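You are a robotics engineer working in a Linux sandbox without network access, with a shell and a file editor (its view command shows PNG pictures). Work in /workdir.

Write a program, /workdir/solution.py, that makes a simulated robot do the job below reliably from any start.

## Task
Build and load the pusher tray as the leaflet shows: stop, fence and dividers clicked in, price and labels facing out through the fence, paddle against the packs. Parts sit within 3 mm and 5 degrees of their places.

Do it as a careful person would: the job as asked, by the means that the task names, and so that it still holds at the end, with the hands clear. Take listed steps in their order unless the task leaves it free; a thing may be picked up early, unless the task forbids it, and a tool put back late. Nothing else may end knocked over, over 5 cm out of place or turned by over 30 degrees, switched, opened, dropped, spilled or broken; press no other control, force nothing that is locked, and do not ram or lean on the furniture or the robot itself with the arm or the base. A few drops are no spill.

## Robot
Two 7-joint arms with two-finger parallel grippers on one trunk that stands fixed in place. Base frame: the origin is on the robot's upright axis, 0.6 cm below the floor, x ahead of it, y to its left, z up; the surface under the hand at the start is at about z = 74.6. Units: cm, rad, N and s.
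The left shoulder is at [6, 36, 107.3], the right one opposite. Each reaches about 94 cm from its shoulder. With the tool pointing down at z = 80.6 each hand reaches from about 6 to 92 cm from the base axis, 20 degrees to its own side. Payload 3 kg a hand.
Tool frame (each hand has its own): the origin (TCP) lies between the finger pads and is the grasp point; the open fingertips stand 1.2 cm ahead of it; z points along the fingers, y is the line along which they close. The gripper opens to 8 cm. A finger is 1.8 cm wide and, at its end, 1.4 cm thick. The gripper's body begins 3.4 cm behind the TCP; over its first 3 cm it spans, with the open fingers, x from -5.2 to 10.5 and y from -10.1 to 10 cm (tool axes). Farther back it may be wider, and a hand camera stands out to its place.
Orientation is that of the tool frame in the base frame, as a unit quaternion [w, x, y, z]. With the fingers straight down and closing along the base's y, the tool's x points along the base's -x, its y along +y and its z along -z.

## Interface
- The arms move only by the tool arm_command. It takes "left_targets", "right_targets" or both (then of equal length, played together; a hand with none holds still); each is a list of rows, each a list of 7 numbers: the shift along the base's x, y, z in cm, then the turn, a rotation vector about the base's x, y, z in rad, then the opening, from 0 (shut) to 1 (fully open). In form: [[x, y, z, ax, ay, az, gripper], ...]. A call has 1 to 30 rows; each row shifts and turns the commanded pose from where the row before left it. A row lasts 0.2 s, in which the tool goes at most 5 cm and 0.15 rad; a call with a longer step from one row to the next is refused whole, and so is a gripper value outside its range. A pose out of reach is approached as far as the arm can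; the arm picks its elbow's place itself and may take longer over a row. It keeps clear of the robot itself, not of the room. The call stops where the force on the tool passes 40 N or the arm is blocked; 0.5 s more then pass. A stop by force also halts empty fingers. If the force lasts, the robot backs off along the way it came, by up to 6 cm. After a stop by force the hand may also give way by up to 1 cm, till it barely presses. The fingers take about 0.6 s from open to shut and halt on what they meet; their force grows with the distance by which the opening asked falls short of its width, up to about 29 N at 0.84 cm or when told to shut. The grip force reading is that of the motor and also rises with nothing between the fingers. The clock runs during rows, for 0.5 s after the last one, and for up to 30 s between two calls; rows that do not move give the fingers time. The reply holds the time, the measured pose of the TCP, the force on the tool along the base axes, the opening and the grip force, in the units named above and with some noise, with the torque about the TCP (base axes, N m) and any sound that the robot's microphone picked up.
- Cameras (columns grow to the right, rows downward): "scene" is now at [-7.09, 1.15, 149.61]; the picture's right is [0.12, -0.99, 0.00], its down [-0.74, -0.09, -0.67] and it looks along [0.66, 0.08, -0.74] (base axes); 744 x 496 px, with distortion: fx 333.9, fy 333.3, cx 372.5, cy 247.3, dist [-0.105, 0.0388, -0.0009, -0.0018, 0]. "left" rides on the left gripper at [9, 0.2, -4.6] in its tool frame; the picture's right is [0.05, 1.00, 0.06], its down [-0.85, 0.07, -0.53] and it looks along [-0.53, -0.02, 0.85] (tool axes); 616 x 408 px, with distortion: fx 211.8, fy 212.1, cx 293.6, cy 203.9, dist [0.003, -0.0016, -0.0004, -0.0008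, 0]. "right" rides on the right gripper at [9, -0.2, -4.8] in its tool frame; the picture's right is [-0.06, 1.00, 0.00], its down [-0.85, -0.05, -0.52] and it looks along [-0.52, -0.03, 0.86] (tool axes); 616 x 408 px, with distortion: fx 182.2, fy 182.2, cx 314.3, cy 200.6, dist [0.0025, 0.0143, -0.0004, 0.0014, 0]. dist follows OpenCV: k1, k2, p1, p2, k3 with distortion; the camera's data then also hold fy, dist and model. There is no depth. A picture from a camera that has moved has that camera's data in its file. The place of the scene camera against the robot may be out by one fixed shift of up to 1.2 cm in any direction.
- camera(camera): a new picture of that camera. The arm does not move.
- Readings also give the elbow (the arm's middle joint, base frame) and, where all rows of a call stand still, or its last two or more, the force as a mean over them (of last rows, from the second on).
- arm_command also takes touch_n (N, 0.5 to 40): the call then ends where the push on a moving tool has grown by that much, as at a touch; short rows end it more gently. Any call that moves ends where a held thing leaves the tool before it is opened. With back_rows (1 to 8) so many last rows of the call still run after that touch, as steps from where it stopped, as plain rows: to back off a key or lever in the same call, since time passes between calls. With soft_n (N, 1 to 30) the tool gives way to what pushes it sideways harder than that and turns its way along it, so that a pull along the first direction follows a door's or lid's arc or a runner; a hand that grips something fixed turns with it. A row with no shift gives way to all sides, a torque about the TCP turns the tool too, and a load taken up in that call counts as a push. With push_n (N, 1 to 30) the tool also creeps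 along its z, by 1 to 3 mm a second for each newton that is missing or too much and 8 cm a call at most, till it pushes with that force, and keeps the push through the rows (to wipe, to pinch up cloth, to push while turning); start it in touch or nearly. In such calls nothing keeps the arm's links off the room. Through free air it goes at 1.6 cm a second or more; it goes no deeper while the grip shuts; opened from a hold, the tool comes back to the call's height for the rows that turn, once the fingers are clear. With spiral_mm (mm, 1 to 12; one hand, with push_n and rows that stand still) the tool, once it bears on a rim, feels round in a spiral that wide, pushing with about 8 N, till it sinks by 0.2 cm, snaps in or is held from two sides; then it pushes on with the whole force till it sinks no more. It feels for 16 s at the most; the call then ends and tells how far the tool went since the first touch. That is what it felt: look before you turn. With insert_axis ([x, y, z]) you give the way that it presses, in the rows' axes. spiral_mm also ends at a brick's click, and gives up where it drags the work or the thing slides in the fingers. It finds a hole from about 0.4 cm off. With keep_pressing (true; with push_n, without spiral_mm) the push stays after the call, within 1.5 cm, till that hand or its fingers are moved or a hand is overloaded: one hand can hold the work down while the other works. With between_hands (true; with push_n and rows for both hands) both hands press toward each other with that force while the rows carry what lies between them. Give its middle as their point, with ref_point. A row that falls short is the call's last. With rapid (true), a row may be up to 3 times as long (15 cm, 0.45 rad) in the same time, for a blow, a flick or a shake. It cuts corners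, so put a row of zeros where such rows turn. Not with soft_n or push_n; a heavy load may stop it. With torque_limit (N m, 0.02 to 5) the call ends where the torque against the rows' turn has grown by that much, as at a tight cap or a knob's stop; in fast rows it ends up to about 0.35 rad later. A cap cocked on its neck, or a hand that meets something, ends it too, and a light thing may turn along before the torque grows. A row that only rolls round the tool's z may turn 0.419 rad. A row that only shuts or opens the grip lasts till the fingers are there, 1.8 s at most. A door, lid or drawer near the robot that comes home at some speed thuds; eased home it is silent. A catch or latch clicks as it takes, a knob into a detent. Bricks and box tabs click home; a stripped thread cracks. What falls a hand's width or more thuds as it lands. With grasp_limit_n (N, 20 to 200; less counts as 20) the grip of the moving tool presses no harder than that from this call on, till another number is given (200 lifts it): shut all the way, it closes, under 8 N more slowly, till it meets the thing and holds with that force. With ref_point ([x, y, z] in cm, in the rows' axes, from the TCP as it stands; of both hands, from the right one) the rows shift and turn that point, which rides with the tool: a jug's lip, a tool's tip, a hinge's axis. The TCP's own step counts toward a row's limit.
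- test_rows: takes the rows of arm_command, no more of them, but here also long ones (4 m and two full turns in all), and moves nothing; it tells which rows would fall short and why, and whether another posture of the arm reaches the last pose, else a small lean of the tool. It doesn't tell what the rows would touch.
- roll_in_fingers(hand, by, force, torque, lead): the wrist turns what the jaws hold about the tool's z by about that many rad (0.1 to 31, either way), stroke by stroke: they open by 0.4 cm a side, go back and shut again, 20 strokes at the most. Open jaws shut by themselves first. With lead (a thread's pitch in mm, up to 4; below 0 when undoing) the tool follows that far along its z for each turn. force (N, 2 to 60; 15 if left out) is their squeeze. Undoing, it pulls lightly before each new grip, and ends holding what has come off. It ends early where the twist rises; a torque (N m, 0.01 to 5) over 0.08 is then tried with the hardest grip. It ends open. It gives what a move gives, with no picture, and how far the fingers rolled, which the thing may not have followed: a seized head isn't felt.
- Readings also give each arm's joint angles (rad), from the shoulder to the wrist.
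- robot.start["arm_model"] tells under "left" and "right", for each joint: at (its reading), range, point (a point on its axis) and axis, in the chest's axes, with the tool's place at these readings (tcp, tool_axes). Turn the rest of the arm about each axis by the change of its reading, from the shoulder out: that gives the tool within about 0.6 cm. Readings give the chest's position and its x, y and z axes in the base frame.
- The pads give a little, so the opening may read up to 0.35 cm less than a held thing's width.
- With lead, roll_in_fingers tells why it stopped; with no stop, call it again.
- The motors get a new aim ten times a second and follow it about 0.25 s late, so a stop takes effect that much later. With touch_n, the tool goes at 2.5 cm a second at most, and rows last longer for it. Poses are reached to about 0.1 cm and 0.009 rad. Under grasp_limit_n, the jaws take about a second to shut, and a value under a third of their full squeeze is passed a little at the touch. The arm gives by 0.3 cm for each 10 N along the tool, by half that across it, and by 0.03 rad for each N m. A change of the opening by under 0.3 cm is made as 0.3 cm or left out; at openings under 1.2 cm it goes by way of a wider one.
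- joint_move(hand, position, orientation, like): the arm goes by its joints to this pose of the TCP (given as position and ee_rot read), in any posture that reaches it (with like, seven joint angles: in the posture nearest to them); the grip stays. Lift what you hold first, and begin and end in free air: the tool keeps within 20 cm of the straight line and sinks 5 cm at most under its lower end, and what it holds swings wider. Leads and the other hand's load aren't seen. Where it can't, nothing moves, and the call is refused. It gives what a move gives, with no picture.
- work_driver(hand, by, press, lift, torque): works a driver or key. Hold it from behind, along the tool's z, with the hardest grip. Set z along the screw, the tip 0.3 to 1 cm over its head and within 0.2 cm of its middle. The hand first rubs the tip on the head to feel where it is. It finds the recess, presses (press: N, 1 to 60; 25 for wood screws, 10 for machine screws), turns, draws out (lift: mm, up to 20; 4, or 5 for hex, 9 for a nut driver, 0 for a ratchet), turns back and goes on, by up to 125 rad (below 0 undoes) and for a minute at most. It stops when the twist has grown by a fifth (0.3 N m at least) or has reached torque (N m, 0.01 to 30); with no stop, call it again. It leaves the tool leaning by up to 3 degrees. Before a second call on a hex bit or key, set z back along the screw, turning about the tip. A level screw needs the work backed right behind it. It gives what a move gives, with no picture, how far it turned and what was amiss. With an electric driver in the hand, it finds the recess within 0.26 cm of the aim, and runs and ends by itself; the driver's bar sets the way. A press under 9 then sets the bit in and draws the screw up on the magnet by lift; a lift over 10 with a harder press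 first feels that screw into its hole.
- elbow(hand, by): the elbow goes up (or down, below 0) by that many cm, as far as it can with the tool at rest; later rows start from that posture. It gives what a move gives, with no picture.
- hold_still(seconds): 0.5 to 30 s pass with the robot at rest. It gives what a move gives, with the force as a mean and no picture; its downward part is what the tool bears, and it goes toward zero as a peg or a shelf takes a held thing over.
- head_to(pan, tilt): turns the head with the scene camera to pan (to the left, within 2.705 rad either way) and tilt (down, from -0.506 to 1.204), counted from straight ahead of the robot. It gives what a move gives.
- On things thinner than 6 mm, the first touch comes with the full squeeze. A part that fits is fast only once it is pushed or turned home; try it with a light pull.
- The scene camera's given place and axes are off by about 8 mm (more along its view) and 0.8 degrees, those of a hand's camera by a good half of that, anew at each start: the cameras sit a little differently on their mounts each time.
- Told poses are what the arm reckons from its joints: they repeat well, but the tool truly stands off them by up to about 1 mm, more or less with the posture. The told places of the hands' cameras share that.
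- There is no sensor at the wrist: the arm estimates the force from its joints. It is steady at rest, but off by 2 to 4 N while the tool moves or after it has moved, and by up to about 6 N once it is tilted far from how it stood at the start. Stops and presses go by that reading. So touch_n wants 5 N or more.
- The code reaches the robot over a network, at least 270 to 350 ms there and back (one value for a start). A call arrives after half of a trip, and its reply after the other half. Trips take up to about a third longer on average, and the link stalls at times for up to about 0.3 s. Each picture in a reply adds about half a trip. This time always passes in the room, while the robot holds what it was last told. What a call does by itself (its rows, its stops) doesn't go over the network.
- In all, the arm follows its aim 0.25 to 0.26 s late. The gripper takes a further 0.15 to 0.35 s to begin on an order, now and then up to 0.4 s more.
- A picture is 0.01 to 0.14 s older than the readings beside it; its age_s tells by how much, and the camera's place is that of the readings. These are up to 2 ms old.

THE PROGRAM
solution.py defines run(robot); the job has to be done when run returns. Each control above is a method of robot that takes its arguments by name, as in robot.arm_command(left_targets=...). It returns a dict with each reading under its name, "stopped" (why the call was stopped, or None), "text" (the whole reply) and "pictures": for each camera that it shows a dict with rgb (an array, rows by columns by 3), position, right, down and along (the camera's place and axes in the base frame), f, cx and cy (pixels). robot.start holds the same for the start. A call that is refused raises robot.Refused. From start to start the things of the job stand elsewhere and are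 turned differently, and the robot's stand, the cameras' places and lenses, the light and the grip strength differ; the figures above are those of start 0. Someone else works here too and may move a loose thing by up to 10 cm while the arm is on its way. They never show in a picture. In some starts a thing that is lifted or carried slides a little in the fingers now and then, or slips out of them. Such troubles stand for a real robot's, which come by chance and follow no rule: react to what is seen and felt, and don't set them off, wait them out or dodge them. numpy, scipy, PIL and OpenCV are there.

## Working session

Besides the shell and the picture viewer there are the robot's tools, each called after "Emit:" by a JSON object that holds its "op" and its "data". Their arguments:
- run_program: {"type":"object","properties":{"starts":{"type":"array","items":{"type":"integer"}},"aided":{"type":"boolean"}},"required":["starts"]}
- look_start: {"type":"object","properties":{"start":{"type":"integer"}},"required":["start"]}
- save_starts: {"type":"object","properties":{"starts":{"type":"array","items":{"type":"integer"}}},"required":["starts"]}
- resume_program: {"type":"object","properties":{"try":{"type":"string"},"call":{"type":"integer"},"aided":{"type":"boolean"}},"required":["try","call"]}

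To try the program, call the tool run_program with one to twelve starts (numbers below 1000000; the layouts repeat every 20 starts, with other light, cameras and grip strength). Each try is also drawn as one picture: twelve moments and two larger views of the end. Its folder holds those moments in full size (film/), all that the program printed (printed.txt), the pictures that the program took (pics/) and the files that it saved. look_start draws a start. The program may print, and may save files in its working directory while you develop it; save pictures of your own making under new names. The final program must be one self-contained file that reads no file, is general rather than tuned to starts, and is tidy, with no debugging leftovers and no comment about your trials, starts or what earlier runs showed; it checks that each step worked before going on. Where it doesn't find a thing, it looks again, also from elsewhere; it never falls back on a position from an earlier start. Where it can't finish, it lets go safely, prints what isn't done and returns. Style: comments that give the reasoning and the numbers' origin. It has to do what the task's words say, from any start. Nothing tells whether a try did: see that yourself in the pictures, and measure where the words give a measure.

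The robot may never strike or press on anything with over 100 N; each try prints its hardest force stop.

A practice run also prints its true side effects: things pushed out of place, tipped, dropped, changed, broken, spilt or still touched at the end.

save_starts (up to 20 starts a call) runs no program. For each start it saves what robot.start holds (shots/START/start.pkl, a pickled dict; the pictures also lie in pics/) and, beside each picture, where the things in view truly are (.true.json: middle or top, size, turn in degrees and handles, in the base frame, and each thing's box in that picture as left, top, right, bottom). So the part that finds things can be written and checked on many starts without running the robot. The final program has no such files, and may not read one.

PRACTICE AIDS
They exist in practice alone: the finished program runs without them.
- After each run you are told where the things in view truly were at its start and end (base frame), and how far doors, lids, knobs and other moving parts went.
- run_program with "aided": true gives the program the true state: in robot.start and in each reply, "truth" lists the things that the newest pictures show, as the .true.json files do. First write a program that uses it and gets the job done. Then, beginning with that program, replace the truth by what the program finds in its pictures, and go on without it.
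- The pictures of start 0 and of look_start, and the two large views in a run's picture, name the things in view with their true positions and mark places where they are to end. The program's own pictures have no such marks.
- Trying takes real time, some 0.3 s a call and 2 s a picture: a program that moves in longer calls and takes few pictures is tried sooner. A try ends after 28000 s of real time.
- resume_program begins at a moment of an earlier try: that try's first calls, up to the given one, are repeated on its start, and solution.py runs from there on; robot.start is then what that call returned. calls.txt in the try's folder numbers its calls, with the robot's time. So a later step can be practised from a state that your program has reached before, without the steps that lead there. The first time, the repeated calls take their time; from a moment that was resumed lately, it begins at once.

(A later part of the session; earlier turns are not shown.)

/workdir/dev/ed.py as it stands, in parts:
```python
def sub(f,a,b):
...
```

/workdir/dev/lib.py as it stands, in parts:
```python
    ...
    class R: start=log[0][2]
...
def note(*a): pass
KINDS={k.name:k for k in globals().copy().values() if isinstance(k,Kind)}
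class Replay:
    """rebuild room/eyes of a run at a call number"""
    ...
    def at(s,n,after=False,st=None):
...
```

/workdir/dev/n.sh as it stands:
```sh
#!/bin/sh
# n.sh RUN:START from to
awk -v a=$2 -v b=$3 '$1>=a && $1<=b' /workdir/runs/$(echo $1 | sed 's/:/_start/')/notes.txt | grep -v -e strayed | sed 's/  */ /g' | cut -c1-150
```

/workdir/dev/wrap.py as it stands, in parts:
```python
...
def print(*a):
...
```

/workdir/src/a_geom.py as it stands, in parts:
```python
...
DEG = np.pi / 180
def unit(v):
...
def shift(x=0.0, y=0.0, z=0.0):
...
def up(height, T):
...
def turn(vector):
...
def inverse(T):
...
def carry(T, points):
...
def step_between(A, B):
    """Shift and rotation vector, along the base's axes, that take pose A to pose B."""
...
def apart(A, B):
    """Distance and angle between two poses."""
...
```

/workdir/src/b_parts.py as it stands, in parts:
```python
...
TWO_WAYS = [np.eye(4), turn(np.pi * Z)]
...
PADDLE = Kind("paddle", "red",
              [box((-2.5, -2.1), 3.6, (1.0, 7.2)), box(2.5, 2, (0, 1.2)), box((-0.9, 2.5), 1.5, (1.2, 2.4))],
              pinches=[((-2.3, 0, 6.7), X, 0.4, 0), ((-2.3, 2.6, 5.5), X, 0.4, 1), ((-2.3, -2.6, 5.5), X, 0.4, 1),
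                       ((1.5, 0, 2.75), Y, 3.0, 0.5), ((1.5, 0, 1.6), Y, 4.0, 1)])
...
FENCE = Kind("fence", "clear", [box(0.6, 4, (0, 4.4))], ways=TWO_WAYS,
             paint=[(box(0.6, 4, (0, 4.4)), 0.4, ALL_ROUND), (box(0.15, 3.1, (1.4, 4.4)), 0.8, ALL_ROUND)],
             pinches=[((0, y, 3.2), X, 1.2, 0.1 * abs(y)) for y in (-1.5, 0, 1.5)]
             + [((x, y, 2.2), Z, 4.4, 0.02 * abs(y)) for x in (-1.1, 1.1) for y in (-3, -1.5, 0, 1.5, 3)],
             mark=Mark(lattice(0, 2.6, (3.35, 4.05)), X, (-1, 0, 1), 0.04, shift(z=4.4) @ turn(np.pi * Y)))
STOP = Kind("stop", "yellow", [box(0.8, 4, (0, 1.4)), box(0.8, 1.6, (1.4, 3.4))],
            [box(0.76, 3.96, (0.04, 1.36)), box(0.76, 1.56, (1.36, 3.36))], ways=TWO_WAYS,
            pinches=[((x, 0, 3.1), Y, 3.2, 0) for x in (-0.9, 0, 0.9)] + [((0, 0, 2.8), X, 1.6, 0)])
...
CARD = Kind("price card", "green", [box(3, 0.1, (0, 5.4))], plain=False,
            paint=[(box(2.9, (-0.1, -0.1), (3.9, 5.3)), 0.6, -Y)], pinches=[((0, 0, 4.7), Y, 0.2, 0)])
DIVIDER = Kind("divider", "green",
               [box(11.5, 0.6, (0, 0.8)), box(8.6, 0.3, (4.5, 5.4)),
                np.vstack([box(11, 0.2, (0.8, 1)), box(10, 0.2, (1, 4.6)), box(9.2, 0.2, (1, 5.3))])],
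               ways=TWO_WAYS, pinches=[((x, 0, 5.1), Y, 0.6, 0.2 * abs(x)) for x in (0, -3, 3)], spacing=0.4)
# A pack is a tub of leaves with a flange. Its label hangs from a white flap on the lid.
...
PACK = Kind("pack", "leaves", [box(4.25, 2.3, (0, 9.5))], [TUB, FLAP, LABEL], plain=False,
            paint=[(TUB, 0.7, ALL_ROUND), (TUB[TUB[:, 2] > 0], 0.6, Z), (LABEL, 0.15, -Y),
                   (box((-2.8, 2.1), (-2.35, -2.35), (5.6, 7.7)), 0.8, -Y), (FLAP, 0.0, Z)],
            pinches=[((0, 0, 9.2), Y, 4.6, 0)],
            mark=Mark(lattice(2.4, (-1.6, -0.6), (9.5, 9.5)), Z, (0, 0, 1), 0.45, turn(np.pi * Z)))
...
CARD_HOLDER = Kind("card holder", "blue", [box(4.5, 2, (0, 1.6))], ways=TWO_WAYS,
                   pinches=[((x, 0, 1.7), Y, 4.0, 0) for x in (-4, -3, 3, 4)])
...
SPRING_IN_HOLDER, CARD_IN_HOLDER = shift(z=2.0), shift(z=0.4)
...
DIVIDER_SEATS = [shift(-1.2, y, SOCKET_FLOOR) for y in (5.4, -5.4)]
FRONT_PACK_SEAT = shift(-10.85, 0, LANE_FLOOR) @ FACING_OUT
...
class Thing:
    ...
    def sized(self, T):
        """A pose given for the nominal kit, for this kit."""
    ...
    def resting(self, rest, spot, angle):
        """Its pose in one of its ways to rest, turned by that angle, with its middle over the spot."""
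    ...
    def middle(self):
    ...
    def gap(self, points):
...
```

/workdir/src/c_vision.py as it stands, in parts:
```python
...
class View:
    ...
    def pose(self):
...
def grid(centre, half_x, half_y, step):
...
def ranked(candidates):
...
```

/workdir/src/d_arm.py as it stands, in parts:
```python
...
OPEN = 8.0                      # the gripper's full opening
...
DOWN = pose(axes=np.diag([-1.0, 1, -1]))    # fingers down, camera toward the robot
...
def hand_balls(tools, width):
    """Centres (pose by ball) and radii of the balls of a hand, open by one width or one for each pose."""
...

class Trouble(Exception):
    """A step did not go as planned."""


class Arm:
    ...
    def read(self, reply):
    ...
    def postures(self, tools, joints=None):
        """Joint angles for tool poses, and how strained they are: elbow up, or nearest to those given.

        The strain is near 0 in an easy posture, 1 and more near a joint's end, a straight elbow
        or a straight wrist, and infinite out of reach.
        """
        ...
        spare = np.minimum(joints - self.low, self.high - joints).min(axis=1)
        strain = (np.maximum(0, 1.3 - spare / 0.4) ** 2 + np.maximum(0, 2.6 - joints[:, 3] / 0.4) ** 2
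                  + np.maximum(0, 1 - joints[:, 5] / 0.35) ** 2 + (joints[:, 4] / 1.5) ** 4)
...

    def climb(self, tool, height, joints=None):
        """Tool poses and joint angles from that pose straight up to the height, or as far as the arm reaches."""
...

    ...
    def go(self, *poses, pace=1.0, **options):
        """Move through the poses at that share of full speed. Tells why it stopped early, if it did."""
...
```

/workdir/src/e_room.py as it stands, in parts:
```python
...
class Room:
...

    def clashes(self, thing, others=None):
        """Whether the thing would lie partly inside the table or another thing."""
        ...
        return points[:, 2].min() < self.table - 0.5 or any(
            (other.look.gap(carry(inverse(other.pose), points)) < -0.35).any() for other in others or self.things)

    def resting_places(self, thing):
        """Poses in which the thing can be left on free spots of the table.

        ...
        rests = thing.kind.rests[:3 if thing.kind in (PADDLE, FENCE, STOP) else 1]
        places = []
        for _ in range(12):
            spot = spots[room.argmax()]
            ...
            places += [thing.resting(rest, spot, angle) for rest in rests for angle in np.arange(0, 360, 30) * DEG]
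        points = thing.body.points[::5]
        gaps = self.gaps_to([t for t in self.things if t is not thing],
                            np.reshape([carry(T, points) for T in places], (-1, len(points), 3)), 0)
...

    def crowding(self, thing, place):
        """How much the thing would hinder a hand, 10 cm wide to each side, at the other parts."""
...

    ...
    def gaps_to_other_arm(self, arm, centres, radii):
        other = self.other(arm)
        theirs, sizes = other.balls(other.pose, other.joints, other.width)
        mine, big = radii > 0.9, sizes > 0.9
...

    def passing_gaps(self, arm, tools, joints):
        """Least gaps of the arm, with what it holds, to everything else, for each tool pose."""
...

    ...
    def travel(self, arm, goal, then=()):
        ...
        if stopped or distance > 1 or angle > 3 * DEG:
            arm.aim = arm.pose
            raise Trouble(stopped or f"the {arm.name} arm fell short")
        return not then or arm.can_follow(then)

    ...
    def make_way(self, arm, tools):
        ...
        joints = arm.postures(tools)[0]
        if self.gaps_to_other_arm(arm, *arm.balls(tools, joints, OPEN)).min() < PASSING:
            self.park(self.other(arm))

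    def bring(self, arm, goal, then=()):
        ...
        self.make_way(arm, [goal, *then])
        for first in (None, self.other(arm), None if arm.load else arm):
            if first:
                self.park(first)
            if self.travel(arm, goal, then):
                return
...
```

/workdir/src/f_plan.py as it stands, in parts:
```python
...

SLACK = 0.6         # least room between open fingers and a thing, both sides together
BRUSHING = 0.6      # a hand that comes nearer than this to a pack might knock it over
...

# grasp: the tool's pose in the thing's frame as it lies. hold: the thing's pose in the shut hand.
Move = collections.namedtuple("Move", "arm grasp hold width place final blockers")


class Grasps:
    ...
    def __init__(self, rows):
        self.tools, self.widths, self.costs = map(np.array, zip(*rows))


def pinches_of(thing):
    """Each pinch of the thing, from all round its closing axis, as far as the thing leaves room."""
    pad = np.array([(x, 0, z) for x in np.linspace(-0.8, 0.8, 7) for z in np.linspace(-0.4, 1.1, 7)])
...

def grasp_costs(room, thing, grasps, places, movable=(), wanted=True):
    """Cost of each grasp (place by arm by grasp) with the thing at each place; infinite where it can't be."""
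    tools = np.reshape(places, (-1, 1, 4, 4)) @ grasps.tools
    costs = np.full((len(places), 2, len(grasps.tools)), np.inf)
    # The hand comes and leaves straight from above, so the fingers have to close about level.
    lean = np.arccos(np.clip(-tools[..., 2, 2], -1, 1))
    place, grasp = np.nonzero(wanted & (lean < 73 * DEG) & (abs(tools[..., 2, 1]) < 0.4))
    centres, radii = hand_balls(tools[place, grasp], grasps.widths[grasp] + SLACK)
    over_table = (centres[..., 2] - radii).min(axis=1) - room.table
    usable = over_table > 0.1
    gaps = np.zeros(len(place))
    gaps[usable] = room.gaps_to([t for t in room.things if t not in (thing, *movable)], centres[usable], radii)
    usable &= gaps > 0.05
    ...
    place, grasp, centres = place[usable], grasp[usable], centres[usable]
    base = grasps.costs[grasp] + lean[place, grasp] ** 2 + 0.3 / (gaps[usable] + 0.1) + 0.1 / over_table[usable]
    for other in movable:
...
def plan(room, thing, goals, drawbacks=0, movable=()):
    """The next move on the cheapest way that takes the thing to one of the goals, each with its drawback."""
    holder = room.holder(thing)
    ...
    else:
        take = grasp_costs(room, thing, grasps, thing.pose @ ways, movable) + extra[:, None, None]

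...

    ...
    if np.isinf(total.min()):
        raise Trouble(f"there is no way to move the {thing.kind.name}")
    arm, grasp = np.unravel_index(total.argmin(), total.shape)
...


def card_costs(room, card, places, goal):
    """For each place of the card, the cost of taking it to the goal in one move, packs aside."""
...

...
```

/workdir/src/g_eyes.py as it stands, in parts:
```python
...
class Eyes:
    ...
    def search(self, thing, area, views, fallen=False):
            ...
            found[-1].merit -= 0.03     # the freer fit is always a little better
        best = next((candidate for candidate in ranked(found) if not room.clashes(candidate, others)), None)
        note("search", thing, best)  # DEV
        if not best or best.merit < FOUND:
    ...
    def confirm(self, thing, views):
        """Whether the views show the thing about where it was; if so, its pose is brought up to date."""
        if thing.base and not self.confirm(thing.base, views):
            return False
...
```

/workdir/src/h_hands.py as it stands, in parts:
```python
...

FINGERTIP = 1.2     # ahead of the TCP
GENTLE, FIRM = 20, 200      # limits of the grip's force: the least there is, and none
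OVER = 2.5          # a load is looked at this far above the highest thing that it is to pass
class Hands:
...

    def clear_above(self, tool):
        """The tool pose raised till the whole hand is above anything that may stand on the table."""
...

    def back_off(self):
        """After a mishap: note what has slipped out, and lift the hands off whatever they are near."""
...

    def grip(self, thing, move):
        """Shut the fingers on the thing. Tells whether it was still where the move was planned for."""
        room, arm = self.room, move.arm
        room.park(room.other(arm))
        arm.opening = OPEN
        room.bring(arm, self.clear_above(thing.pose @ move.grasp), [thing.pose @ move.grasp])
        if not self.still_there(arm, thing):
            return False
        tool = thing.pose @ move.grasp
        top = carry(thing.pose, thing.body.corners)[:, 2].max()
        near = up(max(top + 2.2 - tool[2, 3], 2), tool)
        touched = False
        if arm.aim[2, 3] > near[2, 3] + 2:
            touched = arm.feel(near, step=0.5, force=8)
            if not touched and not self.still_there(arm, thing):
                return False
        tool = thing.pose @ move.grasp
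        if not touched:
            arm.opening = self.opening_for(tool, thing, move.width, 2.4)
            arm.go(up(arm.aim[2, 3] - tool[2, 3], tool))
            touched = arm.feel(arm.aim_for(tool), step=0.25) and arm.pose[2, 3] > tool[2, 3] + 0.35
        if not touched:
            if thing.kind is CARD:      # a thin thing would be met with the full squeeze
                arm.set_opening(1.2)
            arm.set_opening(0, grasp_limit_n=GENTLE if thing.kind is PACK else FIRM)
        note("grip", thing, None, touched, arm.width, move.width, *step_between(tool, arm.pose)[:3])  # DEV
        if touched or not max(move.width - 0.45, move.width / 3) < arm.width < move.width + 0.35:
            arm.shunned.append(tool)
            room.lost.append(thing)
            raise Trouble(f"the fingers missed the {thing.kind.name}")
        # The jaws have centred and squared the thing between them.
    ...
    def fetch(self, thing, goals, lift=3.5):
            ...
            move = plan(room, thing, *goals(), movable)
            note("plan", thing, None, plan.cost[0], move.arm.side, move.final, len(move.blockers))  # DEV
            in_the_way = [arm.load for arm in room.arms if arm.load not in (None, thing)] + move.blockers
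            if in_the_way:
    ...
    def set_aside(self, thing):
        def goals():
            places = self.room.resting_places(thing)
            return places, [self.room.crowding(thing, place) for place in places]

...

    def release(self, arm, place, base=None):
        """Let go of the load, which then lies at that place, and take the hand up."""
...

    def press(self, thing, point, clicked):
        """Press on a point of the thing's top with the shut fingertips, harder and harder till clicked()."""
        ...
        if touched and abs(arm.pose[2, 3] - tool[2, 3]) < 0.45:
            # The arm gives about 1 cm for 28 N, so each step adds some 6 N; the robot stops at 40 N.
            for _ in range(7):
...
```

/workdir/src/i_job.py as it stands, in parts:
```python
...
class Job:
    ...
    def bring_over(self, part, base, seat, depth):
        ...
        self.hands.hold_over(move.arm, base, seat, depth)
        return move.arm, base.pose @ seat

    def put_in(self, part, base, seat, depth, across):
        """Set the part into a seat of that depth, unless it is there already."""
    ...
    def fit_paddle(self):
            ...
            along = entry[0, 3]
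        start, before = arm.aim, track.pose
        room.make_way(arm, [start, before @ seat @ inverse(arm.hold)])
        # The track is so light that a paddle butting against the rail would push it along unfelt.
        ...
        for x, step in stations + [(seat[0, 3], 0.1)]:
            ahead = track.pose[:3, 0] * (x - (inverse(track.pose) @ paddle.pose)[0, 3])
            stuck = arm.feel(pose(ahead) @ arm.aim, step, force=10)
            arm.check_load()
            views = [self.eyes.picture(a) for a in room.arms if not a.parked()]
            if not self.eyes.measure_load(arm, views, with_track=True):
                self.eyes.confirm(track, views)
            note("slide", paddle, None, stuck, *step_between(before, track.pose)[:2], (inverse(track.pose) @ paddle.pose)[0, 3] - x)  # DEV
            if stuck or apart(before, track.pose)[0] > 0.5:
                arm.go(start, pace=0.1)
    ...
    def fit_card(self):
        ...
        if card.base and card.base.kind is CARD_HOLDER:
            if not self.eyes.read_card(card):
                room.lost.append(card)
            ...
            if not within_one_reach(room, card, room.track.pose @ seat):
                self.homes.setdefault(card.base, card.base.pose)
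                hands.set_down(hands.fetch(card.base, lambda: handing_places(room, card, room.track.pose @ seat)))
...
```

Emit:
{"op": "run_program", "data": {"starts": [2,4,3], "aided": true}}

```text
start 2: the program ran to its end; ended at 65 s after 31 calls; force stops 0; side effects: none; picture: runs/014_start2/film.png
truly, at the start (base frame, cm): pusher track middle [55.9, -15.9, 74.5], turned -109.0 degrees; pusher paddle middle [74.0, 26.7, 77.0], turned -111.0 degrees; coil spring middle [48.8, -38.5, 75.5], turned 89.0 degrees; sprout price card middle [58.8, -38.3, 76.6], turned 76.0 degrees; slim sprout pack middle [71.8, 5.0, 78.2], turned 64.0 degrees; slim sprout pack middle [54.7, 7.2, 78.2], turned -51.0 degrees; slim sprout pack middle [34.6, -30.9, 78.2], turned 78.0 degrees; rear stop middle [64.3, -46.1, 74.3], turned 111.0 degrees; clear fence middle [44.5, 6.9, 74.1], turned -59.0 degrees; lane divider middle [37.0, -12.0, 76.2], turned -86.0 degrees; lane divider middle [43.4, -15.5, 76.2], turned -108.0 degrees; spring holder middle [48.8, -38.5, 74.3], turned -91.0 degrees; card holder middle [58.9, -38.4, 74.3], turned 76.0 degrees; leaflet middle [84.7, -22.9, 87.6], turned -96.0 degrees
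truly, at the end (base frame, cm): pusher track middle [55.9, -15.9, 74.5], turned -109.0 degrees; pusher paddle middle [74.0, 26.7, 77.0], turned -111.0 degrees; coil spring middle [48.8, -38.5, 75.5], turned 89.0 degrees; sprout price card middle [58.8, -38.3, 76.6], turned 76.0 degrees; slim sprout pack middle [71.8, 5.0, 78.2], turned 64.0 degrees; slim sprout pack middle [39.0, 50.0, 77.3], turned -96.0 degrees; slim sprout pack middle [34.6, -30.9, 78.2], turned 78.0 degrees; rear stop middle [64.3, -46.1, 74.3], turned 111.0 degrees; clear fence middle [44.5, 6.9, 74.1], turned -59.0 degrees; lane divider middle [37.0, -12.0, 76.2], turned -86.0 degrees; lane divider middle [43.4, -15.5, 76.2], turned -108.0 degrees; plum middle [60.7, 78.1, 76.5], turned -16.0 degrees; spring holder middle [48.8, -38.5, 74.3], turned -91.0 degrees
the left arm has no clear way

start 4: the program ran to its end; ended at 54 s after 29 calls; force stops 0; side effects: none; picture: runs/014_start4/film.png
truly, at the start (base frame, cm): pusher track middle [57.0, -1.7, 75.8], turned -113.0 degrees; pusher paddle middle [69.8, 35.4, 78.6], turned 55.0 degrees; coil spring middle [48.3, -28.0, 76.9], turned 88.0 degrees; sprout price card middle [37.5, -23.7, 78.1], turned -110.0 degrees; slim sprout pack middle [74.9, 21.2, 79.8], turned 179.0 degrees; slim sprout pack middle [55.4, 23.2, 79.8], turned -138.0 degrees; slim sprout pack middle [62.1, -24.8, 79.8], turned -67.0 degrees; rear stop middle [48.2, -40.6, 75.6], turned -165.0 degrees; clear fence middle [41.3, 28.2, 75.4], turned 120.0 degrees; lane divider middle [36.8, 3.3, 77.6], turned -94.0 degrees; lane divider middle [43.7, 4.1, 77.6], turned -96.0 degrees; spring holder middle [48.3, -28.0, 75.6], turned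 -92.0 degrees; card holder middle [37.4, -23.7, 75.6], turned -110.0 degrees; leaflet middle [81.3, -9.0, 88.6], turned -92.0 degrees
truly, at the end (base frame, cm): pusher track middle [57.0, -1.7, 75.8], turned -113.0 degrees; pusher paddle middle [69.8, 35.4, 78.6], turned 55.0 degrees; coil spring middle [48.3, -28.0, 76.9], turned 88.0 degrees; sprout price card middle [37.5, -23.7, 78.1], turned -110.0 degrees; slim sprout pack middle [74.9, 21.2, 79.8], turned 179.0 degrees; slim sprout pack middle [40.3, 47.2, 79.8], turned -91.0 degrees; slim sprout pack middle [62.1, -24.8, 79.8], turned -67.0 degrees; rear stop middle [48.2, -40.6, 75.6], turned -165.0 degrees; clear fence middle [41.3, 28.2, 75.4], turned 120.0 degrees; lane divider middle [36.8, 3.3, 77.6], turned -94.0 degrees; lane divider middle [43.7, 4.1, 77.6], turned -96.0 degrees
the left arm has no clear way

start 3: the program ran to its end; ended at 86 s after 46 calls; force stops 0; side effects: none; picture: runs/014_start3/film.png
truly, at the start (base frame, cm): pusher track middle [72.9, -3.4, 75.6], turned 102.0 degrees; pusher paddle middle [83.4, -32.8, 78.4], turned 178.0 degrees; coil spring middle [62.7, -25.3, 76.7], turned -81.0 degrees; sprout price card middle [79.2, 40.5, 77.9], turned 66.0 degrees; slim sprout pack middle [79.9, 24.1, 79.7], turned -103.0 degrees; slim sprout pack middle [70.6, 23.8, 79.7], turned 140.0 degrees; slim sprout pack middle [53.2, -30.7, 79.7], turned -132.0 degrees; rear stop middle [63.5, -39.6, 75.5], turned -93.0 degrees; clear fence middle [56.6, 22.9, 75.2], turned -40.0 degrees; lane divider middle [48.9, 7.1, 77.5], turned -88.0 degrees; lane divider middle [55.2, -4.2, 77.5], turned -90.0 degrees; spring holder middle [62.7, -25.3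, 75.5], turned -82.0 degrees; card holder middle [79.4, 40.4, 75.5], turned 66.0 degrees
truly, at the end (base frame, cm): pusher track middle [72.9, -3.4, 75.6], turned 102.0 degrees; pusher paddle middle [83.4, -32.8, 78.4], turned 178.0 degrees; coil spring middle [62.7, -25.3, 76.7], turned -81.0 degrees; sprout price card middle [79.2, 40.5, 77.9], turned 66.0 degrees; slim sprout pack middle [79.9, 24.1, 79.7], turned -103.0 degrees; slim sprout pack middle [76.3, 52.5, 77.1], turned -89.0 degrees; slim sprout pack middle [53.2, -30.7, 79.7], turned -132.0 degrees; rear stop middle [63.5, -39.6, 75.5], turned -93.0 degrees; clear fence middle [56.6, 22.9, 75.2], turned -40.0 degrees; lane divider middle [48.9, 7.1, 77.5], turned -88.0 degrees; lane divider middle [55.2, -4.2, 77.5], turned -90.0 degrees; card holder middle [79.4, 40.4, 75.5], turned 66.0 degrees
fell [68.8, 46.9, 77.1] -90.0 90 [-1.2 -1.3 -0.7]
touch [ 0.00297333  0.01       -0.98150853] [-0.9 -0.6  0.2]
None [-0.35 -0.08 -1.86] 21 [76.3, 52.5, 77.1] -89.0 90 [-0.7 -2.1  1.3]
None [ 0.1   0.   -3.45] 42 [76.3, 52.5, 77.1] -89.0 90 [ 1.4 -1.1 -0.2]
None [ 1.33 -0.01 -2.23] 63 [76.3, 52.5, 77.1] -89.0 90 [11.9 -0.1 16.2]
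None [ 2.42 -0.01 -0.55] 84 [76.3, 52.5, 77.1] -89.0 90 [11.7 -1.  16.9]
end [76.3, 52.5, 77.1] -89.0 90 [ 1.  -1.1 -0.7]
```

```bash
cd /workdir && export OMP_NUM_THREADS=1 && python - <<'E'
exec(open('dev/lib.py').read())
for k in KINDS.values(): print(k.name,[r[2,:3].round(2).tolist() for r in k.rests])
import pickle
l=pickle.load(open('runs/014_start3/log.pkl','rb'))
for n,kw,r in l:
    if 'push_n' in kw: print(r['time'],[x for x in r['text'].split('\n') if not x.startswith(('right','chest','head','left_joint','left_ee','left_elb','left_w','left_ft','left_g','time'))]); 
E
sh dev/n.sh 012:2 58 80; sh dev/n.sh 012:2 213 240;  sh dev/n.sh 012:2 334 362; sh dev/n.sh 012:6 145 170
```

```text
track [[0.0, 0.0, 1.0], [1.0, 0.0, 0.0], [0.0, -1.0, 0.0], [0.0, 1.0, 0.0], [-1.0, 0.0, 0.0], [0.0, 0.0, -1.0]]
paddle [[0.0, 0.0, 1.0], [1.0, 0.0, 0.0], [-0.33, 0.94, 0.0], [-0.33, -0.94, 0.0], [-1.0, 0.0, 0.0], [-0.64, -0.71, -0.3], [-0.64, 0.71, -0.3], [-0.72, 0.0, -0.69]]
spring [[0.0, 0.0, 1.0], [0.0, 1.0, 0.0]]
fence [[0.0, 0.0, 1.0], [1.0, 0.0, 0.0], [0.0, 1.0, 0.0], [0.0, 0.0, -1.0]]
stop [[0.0, 0.0, 1.0], [1.0, 0.0, 0.0], [0.0, 0.0, -1.0]]
price card [[0.0, 1.0, 0.0], [0.0, -1.0, 0.0]]
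divider [[0.0, 0.0, 1.0], [0.0, 1.0, -0.07], [0.0, 0.0, -1.0]]
pack [[0.0, 0.0, 1.0], [1.0, 0.0, 0.0], [0.0, 1.0, 0.0], [0.0, -1.0, 0.0], [-1.0, 0.0, 0.0], [0.0, 0.0, -1.0]]
spring holder [[0.0, 0.0, 1.0], [1.0, 0.0, 0.0], [0.0, 1.0, 0.0], [0.0, 0.0, -1.0]]
card holder [[0.0, 0.0, 1.0], [1.0, 0.0, 0.0], [0.0, 1.0, 0.0], [0.0, 0.0, -1.0]]
leaflet [[-0.0, 0.0, 1.0], [0.0, -1.0, -0.01], [0.0, 1.0, -0.01], [-0.99, 0.0, -0.14], [0.87, 0.0, -0.5]]
74.8 ['left_position: [62.92, 46.82, 78.23]', "left joints allow a turn about the tool's z of: [1.047, -6.109]"]
77.5 ['left_position: [61.45, 46.9, 76.12]', "left joints allow a turn about the tool's z of: [2.967, -6.283]"]
79.7 ['left_position: [61.07, 46.89, 76.17]', 'left hand out of reach, approached as far as the arm can: row 5 (row 5: joint 6 at its end (1 is at the shoulder); short by 0.2 cm and 0.035 rad)', "left joints allow a turn about the tool's z of: [0.349, -5.76]"]
81.2 ['left_position: [61.07, 46.89, 76.17]', 'left hand out of reach, approached as far as the arm can: row 1 (row 1: joint 6 at its end (1 is at the shoulder); short by 0.3 cm and 0.052 rad)', "left joints allow a turn about the tool's z of: [0.349, -5.76]"]
 58 149 grip paddle 0.00 0.39 0.39 -0.04 -0.02 0.03
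 60 !!! Trouble: the paddle has slipped out of the fingers
 68 166 search paddle sup 0.75 mer 0.86 err(0.03 -0.04 -0.02|90 t90) 
 68 166 plan paddle 15.32 1.00 0.00 0.00
 70 185 confirm paddle sup 0.87 moved 0.10 0.1 err(0.04 -0.13 -0.03|90 t90) 0.92 0.00
 72 190 confirm paddle sup 0.85 moved 0.05 0.1 err(0.05 -0.17 -0.06|90 t90) 0.91 0.00
 75 197 grip paddle 0.00 2.90 2.94 -0.02 -0.04 -0.03
 213 468 grip fence 0.00 4.24 4.31 0.03 0.02 -0.04
 215 !!! Trouble: the fence has slipped out of the fingers
 227 495 search fence sup 0.73 mer 0.82 err(0.06 0.01 0.03|180 t90) 
 227 495 plan fence 13.71 1.00 0.00 0.00
 231 512 confirm fence sup 0.72 moved 0.04 0.1 err(0.02 -0.00 0.02|180 t90) 0.89 1.00
 233 518 confirm fence sup 0.73 moved 0.05 0.1 err(0.06 -0.03 0.01|180 t90) 0.89 0.97
 236 525 grip fence 0.00 4.24 4.31 0.05 -0.13 0.03
 336 728 refused 51.86 -27.66 84.72
 338 !!! Trouble: stopped in row 30 (right hand): the held thing left the tool; the commanded pose is now the measured one
 347 751 search stop sup 0.86 mer 0.87 err(0.04 0.10 -0.13|90 t90) 
 347 751 plan stop 12.34 1.00 0.00 0.00
 351 766 confirm stop sup 0.69 moved 0.25 0.1 err(0.02 -0.14 -0.13|90 t90) 0.83 0.00
 353 772 confirm stop sup 0.63 moved 0.06 0.8 err(0.06 -0.17 -0.10|90 t90) 0.79 0.00
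 356 780 grip stop 0.00 3.05 3.13 0.04 -0.10 0.01
 145 303 grip fence 0.00 4.64 4.70 0.02 0.04 -0.07
 149 !!! Trouble: stopped (right hand): the held thing left the tool; the commanded pose is now the measured one
 162 332 search fence sup 0.65 mer 0.85 err(-0.03 0.04 -0.02|176 t90) 
 162 332 plan fence 9.04 -1.00 0.00 0.00
 168 356 confirm fence sup 0.76 moved 0.13 0.2 err(-0.01 -0.09 -0.04|176 t90) 0.88 1.00
 170 362 confirm fence sup 0.80 moved 0.04 0.4 err(0.00 -0.06 -0.03|177 t90) 0.77 0.00
```

```bash
cd /workdir && export OMP_NUM_THREADS=1 && cp -r src tmp/src_012 && python - <<'E'
exec(open('dev/ed.py').read())
# --- parts
sub('b_parts.py','''               ways=TWO_WAYS, pinches=[((x, 0, 5.1), Y, 0.6, 0.2 * abs(x)) for x in (0, -3, 3)], spacing=0.4)''',
'''               ways=TWO_WAYS, spacing=0.4, pinches=[((x, 0, 5.1), Y, 0.6, 0.2 * abs(x)) for x in (-6, -3, 0, 3, 6)]
               + [((x, y, 2.7), Z, 5.4, 0.1 * abs(x)) for x in (-7.5, -5, 5, 7.5) for y in (-1.1, 1.1)])''')
sub('b_parts.py','''            pinches=[((0, 0, 9.2), Y, 4.6, 0)],''','''            pinches=[((0, 0, 9.2), Y, 4.6, 0)] + [((x, 0, z), Y, 4.6, 3) for x in (-3.1, 3.1) for z in (0.9, 8.6)],''')
# --- arm
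sub('d_arm.py','''        The strain is near 0 in an easy posture, 1 and more near a joint's end, a straight elbow
        or a straight wrist, and infinite out of reach.''','''        The strain is near 0 in an easy posture, and infinite out of reach. It is 1 and more near a
        joint's end, a straight elbow, a straight wrist, the head's post or the other arm's foot.''')
between('d_arm.py','''        strain = (np.maximum(0, 1.3''','''    def climb(''','''        posts = [(-12, 0), self.shoulder[:2] * [1, -1]]
        off_body = cdist(points[:, [3, 5], :2].reshape(-1, 2), posts).reshape(-1, 4).min(axis=1)
        nearness = [1.3 - spare / 0.4, 2.6 - joints[:, 3] / 0.4, 1 - joints[:, 5] / 0.35, (joints[:, 4] / 1.5) ** 2,
                    (27 - off_body) / 4]
        reached = (np.linalg.norm(miss, axis=1) < 0.004) & (spare > 0.06) & (off_body > 20)
        return joints, np.where(reached, (np.maximum(nearness, 0) ** 2).sum(axis=0), np.inf)

''')
sub('d_arm.py','''class Trouble(Exception):''','''def gaps_between(centres, radii, theirs, sizes):
    """For each row of one arm's balls, the gap to the other's. The robot itself holds them 2 cm apart."""
    mine, big = radii > 0.9, sizes > 0.9
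    between = cdist(centres[:, mine].reshape(-1, 3), theirs[0, big]) - sizes[big]
    return (between.min(axis=1).reshape(len(centres), -1) - radii[mine]).min(axis=1) - 2


class Trouble(Exception):''')
# --- room
between('e_room.py','''        theirs, sizes = other.balls(other.pose''','''    def passing_gaps''','''        return gaps_between(centres, radii, *other.balls(other.pose, other.joints, other.width))

''')
between('e_room.py','''    def resting_places(''','''        places = []
''','''    def overhang(self, spots):
        """How far spots lie outside the footing. The table's edges are not known, but it lies under that."""
        sides = ConvexHull(self.footing[:, :2]).equations
        return (spots[..., :2] @ sides[:, :2].T + sides[:, 2]).max(axis=-1)

    def gaps_at(self, thing, places):
        """The gaps that the thing would leave to the others at these places."""
        points = thing.body.points[::5]
        return self.gaps_to(self.besides(thing), np.array([carry(T, points) for T in places]), 0)

    def resting_places(self, thing):
        """Poses in which the thing can be left on free spots of the table."""
        if thing.kind is CARD:      # it can't be picked off the bare table
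            return [holder.pose @ way @ thing.sized(CARD_IN_HOLDER) for holder in self.of_kind(CARD_HOLDER) for way in TWO_WAYS]
        spots = grid(self.footing.mean(axis=0), 40, 60, 1.5).reshape(-1, 3)
        spots = spots[self.overhang(spots) < -1.5]
        room = np.min([t.gap(spots) for t in self.things], axis=0)
        rests = thing.kind.rests[:{PADDLE: 3, FENCE: 3, STOP: 3, PACK: 2, DIVIDER: 2}.get(thing.kind, 1)]
''')
between('e_room.py','''        points = thing.body.points[::5]
        gaps = self.gaps_to([t for''','''    def crowding''','''        return [T for T, gap in zip(places, self.gaps_at(thing, places)) if gap > 2]

''')
sub('e_room.py','''            arm.aim = arm.pose
            raise''','''            arm.aim = arm.pose
            arm.shunned += [] if stopped else [goal, *then]
            raise''')
sub('e_room.py','''    def clashes(self, thing, others=None):''','''    def clashes(self, thing, others):''')
sub('e_room.py','''for other in others or self.things)''','''for other in others)''')
# --- plan
sub('f_plan.py','''# grasp: the tool's pose in the thing's frame as it lies. hold: the thing's pose in the shut hand.
Move = collections.namedtuple("Move", "arm grasp hold width place final blockers")''',
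'''# grasp: the tool's pose in the thing's frame as it lies. hold: the thing's pose in the shut hand.
# taker: the move by which the other hand takes the thing over, if the place is in the air.
Move = collections.namedtuple("Move", "arm grasp hold width place final blockers taker", defaults=(None, False, [], None))''')
sub('f_plan.py','''        self.tools, self.widths, self.costs = map(np.array, zip(*rows))
''','''        self.tools, self.widths, self.costs = map(np.array, zip(*rows))

    def move(self, arm, number, **more):
        return Move(arm, self.tools[number], inverse(self.tools[number]), self.widths[number])._replace(**more)
''')
sub('f_plan.py','''def grasp_costs(room, thing, grasps, places, movable=(), wanted=True):
    """Cost of each grasp (place by arm by grasp) with the thing at each place; infinite where it can't be."""''',
'''def presses_on(spot, angles=range(0, 360, 15), leans=range(-30, 31, 10)):
    """Poses of the shut hand with its fingertips on a spot, given as a pose whose z points out of the thing."""
    return Grasps((spot @ turn(angle * DEG * Z) @ DOWN @ turn(lean * DEG * Y) @ shift(0.8 * np.sign(lean), 0, -FINGERTIP),
                   0, abs(lean) / 8) for angle in angles for lean in leans)


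def grasp_costs(room, thing, grasps, places, movable=(), wanted=True, slant=0.4):
    """Cost of each grasp (place by arm by grasp) with the thing at each place; infinite where it can't be.

    slant is the sine of the angle by which the fingers may close off the level; at 1 the hand may point anywhere.
    """''')
between('f_plan.py','''    # The hand comes and leaves straight''','''    centres, radii = hand_balls(tools[place''','''    lean, off_level = np.arccos(np.clip(-tools[..., 2, 2], -1, 1)), abs(tools[..., 2, 1])
    place, grasp = np.nonzero(wanted & ((lean < 73 * DEG) & (off_level < slant) | (slant == 1)))
''')
sub('f_plan.py','''    gaps[usable] = room.gaps_to([t for t in room.things if t not in (thing, *movable)], centres[usable], radii)''',
'''    others = room.besides(thing) if room.holder(thing) else room.things
    gaps[usable] = room.gaps_to([t for t in others if t not in (thing, *movable)], centres[usable], radii)''')
sub('f_plan.py','''usable = over_table > 0.1
''','''usable = over_table > (-0.2 if thing.kind is DIVIDER else 0.1)     # beside a divider, the fingers feel for it
''')
sub('f_plan.py','''0.1 / over_table[usable]''','''0.1 / np.maximum(over_table[usable], 0.1)''')
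sub('f_plan.py','''each with its drawback."""''','''each with its drawback; or None."""''')
sub('f_plan.py','''thing.pose @ ways, movable) + extra''','''thing.pose @ ways, movable, slant=0.9) + extra''')
between('f_plan.py','''        raise Trouble(f"there is no way to move''','''def card_costs''','''        return plan_handover(room, thing, grasps, take[0], put.min(axis=0, initial=np.inf))
    arm, grasp = np.unravel_index(total.argmin(), total.shape)
    way, place, tool = ways[take[:, arm, grasp].argmin()], onward[:, arm, grasp].argmin(), grasps.tools[grasp]
    hand = hand_balls([thing.pose @ way @ tool, places[place] @ tool], grasps.widths[grasp] + SLACK)
    plan.cost = (total.min(), take[:, arm, grasp].min())  # DEV
    return grasps.move(room.arms[arm], grasp, grasp=way @ tool, place=places[place], final=place < len(goals),
                       blockers=[other for other in movable if room.gaps_to([other], *hand).min() < BRUSHING])


def plan_handover(room, thing, grasps, take, put):
    """A divider on its side can't be turned up on the table: one hand holds it up, and the other takes it."""
    gives, gets = [np.isfinite(costs).any(axis=0) for costs in (take, put)]
    if thing.kind is not DIVIDER or not gives.any() or not gets.any():
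        return None
    places = [shift(46, y, room.table + 25) @ turn(angle * DEG * Z) for y in (-8, 8) for angle in range(0, 360, 30)]
    give = (take + grasp_costs(room, thing, grasps, places, (), gives, slant=1))[..., gives]
    get = (put + grasp_costs(room, thing, grasps, places, (), gets))[..., gets]
    takers = hand_balls(grasps.tools[gets], 3)
    clear = [gaps_between(*takers, *hand_balls(tool, OPEN)) > PASSING for tool in grasps.tools[gives]]
    total = give[..., None] + get[:, ::-1, None] + np.where(clear, 0, np.inf)
    for _ in range(40):
        place, number, first, second = np.unravel_index(total.argmin(), total.shape)
        if np.isinf(total.min()):
            break
        plan.cost = (total.min(), 0)  # DEV
        moves = [grasps.move(room.arms[number], np.flatnonzero(gives)[first], place=places[place]),
                 grasps.move(room.arms[1 - number], np.flatnonzero(gets)[second], place=places[place])]
        balls = [m.arm.balls(m.place @ m.grasp, m.arm.postures(m.place @ m.grasp)[0], m.width) for m in moves]
        if gaps_between(*balls[0], *balls[1]) > PASSING:
            return moves[0]._replace(taker=moves[1])
        total[place, number, first] = np.inf
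    return None


def nudges(room, thing):
    """How fingertips on a thing's top can move it, as (their poses, the thing's poses on the way, drawback)."""
    if thing.kind is PACK and abs(thing.pose[2, 1]) > 0.8:
        # On its face a pack is too wide for the jaws. Fingertips that press toward a lower edge, 19
        # degrees off square so that they don't skid, can roll it over that edge; at 64 degrees it tips.
        side = np.sign(thing.pose[2, 1])
        for z, inward, drawback in ((0, 1, 0), (9.5, -1, 2 * DETOUR)):
            edge, axis = thing.sized(shift(0, -2.3 * side, z)), -side * inward * X
            spot = thing.sized(shift(0, 2.3 * side, z + 2.2 * inward)) @ turn((19 * inward - 90) * side * DEG * X)
            yield (presses_on(spot @ shift(z=0.2), (90, 270), (0,)),
                   [thing.pose @ edge @ turn(angle * DEG * axis) @ inverse(edge) for angle in range(0, 81, 10)], drawback)
    top = np.r_[thing.middle[:2], carry(thing.pose, thing.body.corners)[:, 2].max()]
    drags = []
    for angle, length in itertools.product(np.arange(0, 360, 20) * DEG, (4, 8, 14)):
        path = [pose(turn(angle * Z)[:3, 0] * far) @ thing.pose for far in np.linspace(0, length, 8)]
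        gaps, overhang = room.gaps_at(thing, path), room.overhang(carry(path[-1], thing.body.middle))
        if gaps.min() > min(gaps[0], 0.4) - 0.15 and overhang < max(room.overhang(thing.middle) - 2, -1.5):
            drags.append((path, 4 * DETOUR + room.crowding(thing, path[-1]) - gaps[-1] + max(overhang, 0)))
    for path, drawback in sorted(drags, key=lambda drag: drag[1])[:4]:
        yield presses_on(inverse(thing.pose) @ pose(top), leans=(-20, 0, 20)), path, drawback


''')
sub('f_plan.py','''SLACK = 0.6 ''','''FINGERTIP = 1.2     # ahead of the TCP
SLACK = 0.6 ''')
sub('h_hands.py','''FINGERTIP = 1.2     # ahead of the TCP
''','')
# --- hands
between('h_hands.py','''    def clear_above(''','''    def back_off''','''    def clear_above(self, tool, least=4):
        """The tool pose raised till the whole hand is above anything that may stand on the table."""
        centres, radii = hand_balls(tool, OPEN)
        return up(max(self.room.table + TALLEST + 0.5 - (centres[..., 2] - radii).min(), least), tool)

''')
between('h_hands.py','''    def grip(''','''        if not touched:
            if thing.kind is CARD''','''    def grip(self, thing, move):
        """Shut the fingers on the thing. Tells whether it was still where the move was planned for."""
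        room, arm, held = self.room, move.arm, self.room.holder(thing)
        # The hand comes in as steeply as its pads allow, from where the fingertips are 1 cm clear of the thing.
        closing = move.grasp[:3, 1]
        back = unit(thing.pose[2, :3] - closing * (thing.pose[2, :3] @ closing))
        near = pose(back * max(((thing.body.corners - move.grasp[:3, 3]) @ back).max() + FINGERTIP + 1, 2)) @ move.grasp
        if not held:
            room.park(room.other(arm))
        arm.opening = OPEN
        room.bring(arm, self.clear_above(thing.pose @ near, 1.5), [thing.pose @ move.grasp])
        if not held and not self.still_there(arm, thing):
            return False
        touched = False
        if apart(arm.aim, thing.pose @ near)[0] > 2:
            touched = arm.feel(thing.pose @ near, step=0.5, force=8)
            if not touched and not self.still_there(arm, thing):
                return False
        tool = thing.pose @ move.grasp
        if not touched:
            arm.opening = self.opening_for(tool, thing, move.width, 2.4)
            arm.go(thing.pose @ near, pace=0.3)
            lying = thing.kind is DIVIDER and move.width > 1    # it is so low that the fingers need all the depth there is
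            if arm.feel(arm.aim_for(up(-0.5 * lying, tool)), step=0.25):
                touched = arm.pose[2, 3] > tool[2, 3] + 0.35 + 0.3 * lying
                arm.go(up(0.1, arm.aim))
''')
between('h_hands.py','''            note("plan", thing''','''            in_the_way''','''            if not move:
                if not held and thing.kind is not CARD:
                    self.nudge(thing)
                raise Trouble(f"there is no way to take the {thing.kind.name} to its place as it lies")
            note("plan", thing, None, plan.cost[0], move.arm.side, move.final, len(move.blockers))  # DEV
''')
sub('h_hands.py','''                return move
            self.set_down(move)
''','''                return move
            (self.hand_over if move.taker else self.set_down)(move)
''')
sub('h_hands.py','''[self.room.crowding(thing, place) for place in places]''','''[self.room.crowding(thing, T) + 2 * DETOUR * (1 - T[2, 2]) for T in places]     # best upright''')
sub('h_hands.py','''    def release(self''','''    def hand_over(self, move):
        arm, thing = move.arm, move.arm.load
        self.room.bring(arm, move.place @ inverse(arm.hold))
        if not self.eyes.measure_load(arm, self.eyes.views_of_load(arm), with_track=False):
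            arm.shunned.append(arm.pose)
            raise Trouble(f"the {thing.kind.name} is not to be made out in the fingers")
        self.grip(thing, move.taker)
        arm.load = None
        arm.set_opening(OPEN)
        arm.go(arm.aim @ shift(z=-7), pace=0.3)

    def release(self''')
between('h_hands.py','''    def press(self''','''            # The arm gives about''','''    def touch(self, thing, options):
        """Set the shut fingertips on the thing, by the best of the options (their poses, its path, drawback).

        Gives the arm, the path, and the height above the expected one at which they met something.
        """
        room, choices = self.room, []
        for grasps, path, drawback in options:
            costs = grasp_costs(room, thing, grasps, path, slant=0.7).max(axis=0) + drawback
            costs += [[np.dot(apart(arm.pose, thing.pose @ T), (0.002, 0.1)) for T in grasps.tools] for arm in room.arms]
            arm, grasp = np.unravel_index(costs.argmin(), costs.shape)
            choices.append((costs.min(), room.arms[arm], thing.pose @ grasps.tools[grasp], path))
        cost, arm, tool, path = min(choices, key=lambda choice: choice[0], default=[np.inf] * 4)
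        if np.isinf(cost):
            raise Trouble(f"no hand can get at the {thing.kind.name}")
        arm.opening = 0
        room.bring(arm, up(OVER, tool), [T @ inverse(thing.pose) @ tool for T in path])
        if not arm.feel(arm.aim_for(up(0.5, tool)), step=0.4):
            arm.feel(arm.aim_for(up(-0.8, tool)))
        note("touch", thing, None, cost, *step_between(tool, arm.pose)[:3])  # DEV
        return arm, path, arm.pose[2, 3] - tool[2, 3]

    def nudge(self, thing):
        """Tip up a thing that the fingers can't get round, or drag it into the open."""
        self.room.lost.append(thing)
        arm, path, _ = self.touch(thing, nudges(self.room, thing))
        stopped = arm.go(*[T @ inverse(thing.pose) @ arm.aim for T in path], pace=0.35, push_n=8)
        note("nudged", thing, None, bool(stopped), *apart(path[0], path[-1]), *arm.force)  # DEV
        arm.aim = arm.pose
        arm.go(arm.aim @ shift(z=-3), pace=0.2)
        arm.go(self.clear_above(arm.aim), pace=0.5)

    def press(self, thing, point, clicked):
        """Press on a point of the thing's top, harder and harder till clicked()."""
        arm, _, height = self.touch(thing, [(presses_on(pose(point)), [thing.pose], 0)])
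        tool = arm.aim
        if abs(height) < 0.45:
''')
sub('h_hands.py','''            arm.shunned.append(tool)
            room.lost.append(thing)
''','''            arm.shunned.append(tool)
            room.lost += [] if held else [thing]
''')
sub('e_room.py','''        if self.gaps_to_other_arm(arm, *arm.balls(tools, joints, OPEN)).min() < PASSING:''','''        if not self.other(arm).load and self.gaps_to_other_arm(arm, *arm.balls(tools, joints, OPEN)).min() < PASSING:''')
between('e_room.py','''        for first in (None''','''            if self.travel(arm, goal, then)''','''        for first in [None] + [a for a in (self.other(arm), arm) if not a.load]:
            if first:
                self.park(first)
''')
# --- eyes
sub('g_eyes.py','''        best = next((candidate for candidate in ranked(found) if not room.clashes(candidate, others)), None)
''','''        for candidate in found:     # what fell may have gone into a socket, which the shapes leave out
            candidate.merit -= room.clashes(candidate, others) * (0.08 if fallen else 1)
        best = next(iter(ranked(found)), None)
''')
sub('g_eyes.py','''        if thing.base and not self.confirm(thing.base, views):''','''        if not views or thing.base and not self.confirm(thing.base, views):''')
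# --- job
between('i_job.py','''            if not self.eyes.measure_load(arm, views, with_track=True):''','''            note("slide"''','''            self.eyes.confirm(track, views)
            self.eyes.measure_load(arm, views, with_track=True)
''')
sub('i_job.py','''        start, before = arm.aim, track.pose
        room.make_way(arm, [start, before @ seat @ inverse(arm.hold)])''','''        start = arm.aim
        room.make_way(arm, [start, track.pose @ seat @ inverse(arm.hold)])''')
sub('i_job.py','''            ahead = track.pose[:3, 0] * (x - (inverse(track.pose) @ paddle.pose)[0, 3])
            stuck = arm.feel(pose(ahead) @ arm.aim, step, force=10)''','''            before, ahead = track.pose, x - (inverse(track.pose) @ paddle.pose)[0, 3]
            stuck = arm.feel(pose(ahead * before[:3, 0]) @ arm.aim, step, force=10)''')
sub('i_job.py','''apart(before, track.pose)[0] > 0.5:''','''apart(before, track.pose)[0] > 0.4 + 0.25 * abs(ahead):''')
between('i_job.py','''            if not self.eyes.read_card(card):''','''                self.homes.setdefault''','''            under_way = room.holder(card.base)
            if not under_way and not self.eyes.read_card(card):
                room.lost.append(card)
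                raise Trouble("the price card is not to be read")
            # A card can't be laid down for the other hand, but it can be taken there in its holder.
            if under_way or not within_one_reach(room, card, room.track.pose @ seat):
''')
E
cat > tmp/t21.py <<'E'
# planner on fallen poses
exec(open('/workdir/dev/lib.py').read())
r=Replay('012:5'); n=[x[1] for x in r.states if x[2]=='STEP load_outer_pack'][0]; R=r.at(n); tr=R.track
rng=np.random.default_rng(0)
for kind,seat,rests in((DIVIDER,DIVIDER_SEATS[1],[1,1,1,1,2]),(PACK,FRONT_PACK_SEAT,[1,4,5,2,3,2])):
    th=R.of_kind(kind)[0]; old=th.pose; seat=old if kind is DIVIDER else tr.pose@tr.sized(seat)
    for k in rests:
        while 1:
            th.pose=th.resting(kind.rests[k],(rng.uniform(42,65),rng.uniform(-30,25),R.table),rng.uniform(0,7))
            if R.gaps_at(th,[th.pose])[0]>0.1: break
        t0=time.time(); m=plan(R,th,[seat@w for w in kind.ways])
        print(kind.name,k,th.middle,'%.0fs'%(time.time()-t0),m and (m.arm.name,m.final,round(plan.cost[0],1),m.grasp[:3,3],m.taker and (m.taker.grasp[:3,3],(m.place@m.grasp)[:3,2:].T.round(1).tolist())))
        if not m: print([(round(d,1),grasp_costs(R,th,g,p,slant=.7).max(axis=0).min().round(1)) for g,p,d in nudges(R,th)],'%.0fs'%(time.time()-t0))
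    th.pose=old
E
python tmp/t21.py | sed 's/np.float64//g; s/array//g'
```

```text
divider 1 [42.38 14.73 73.73] 6s ('left', False, (6.9), ([-7.62,  1.12,  2.74]), (([0.  , 0.  , 5.18]), [[-1.0, -0.1, 0.0], [47.1, 15.6, 101.0]]))
divider 1 [55.95 10.12 73.73] 5s ('left', False, (6.9), ([-7.62,  1.12,  2.74]), (([0.  , 0.  , 5.18]), [[-1.0, -0.1, 0.0], [47.1, 15.6, 101.0]]))
divider 1 [63.51 14.87 73.73] 6s ('left', False, (6.9), ([-7.62,  1.12,  2.74]), (([0.  , 0.  , 5.18]), [[-1.0, -0.1, 0.0], [47.1, 15.6, 101.0]]))
divider 1 [44.86  6.88 73.73] 5s ('right', False, (7.1), ([-7.62,  1.12,  2.74]), (([0.  , 0.  , 5.18]), [[0.1, -1.0, 0.0], [38.4, 9.1, 101.0]]))
divider 2 [53.17 18.92 75.99] 0s None
[((12.0), (0.1)), ((12.9), (0.1)), ((13.6), (0.1)), ((14.4), (0.1))] 1s
pack 1 [50.23  1.43 77.57] 4s ('right', np.True_, (9.2), ([3.15, 0.  , 8.74]), None)
pack 4 [43.93 15.8  77.57] 0s ('left', np.True_, (1.6), ([0.  , 0.  , 9.35]), None)
pack 5 [47.51 18.21 78.08] 3s ('right', np.False_, (14.0), ([3.15, 0.  , 0.91]), None)
pack 2 [ 49.73 -21.73  75.59] 0s None
[(0, (inf)), (8.0, (inf)), ((12.4), (0.1)), ((12.8), (0.1)), ((13.7), (0.1)), ((13.8), (0.1))] 0s
pack 3 [ 51.3  -19.08  75.59] 0s None
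[(0, (inf)), (8.0, (1.8)), ((13.7), (0.1)), ((14.3), (0.1)), ((14.4), (0.1)), ((14.7), (0.1))] 1s
pack 2 [44.43  4.6  75.59] 0s None
[(0, (1.5)), (8.0, (2.5)), ((12.0), (0.1)), ((12.0), (0.1)), ((12.5), (0.1)), ((12.9), (0.1))] 1s
```

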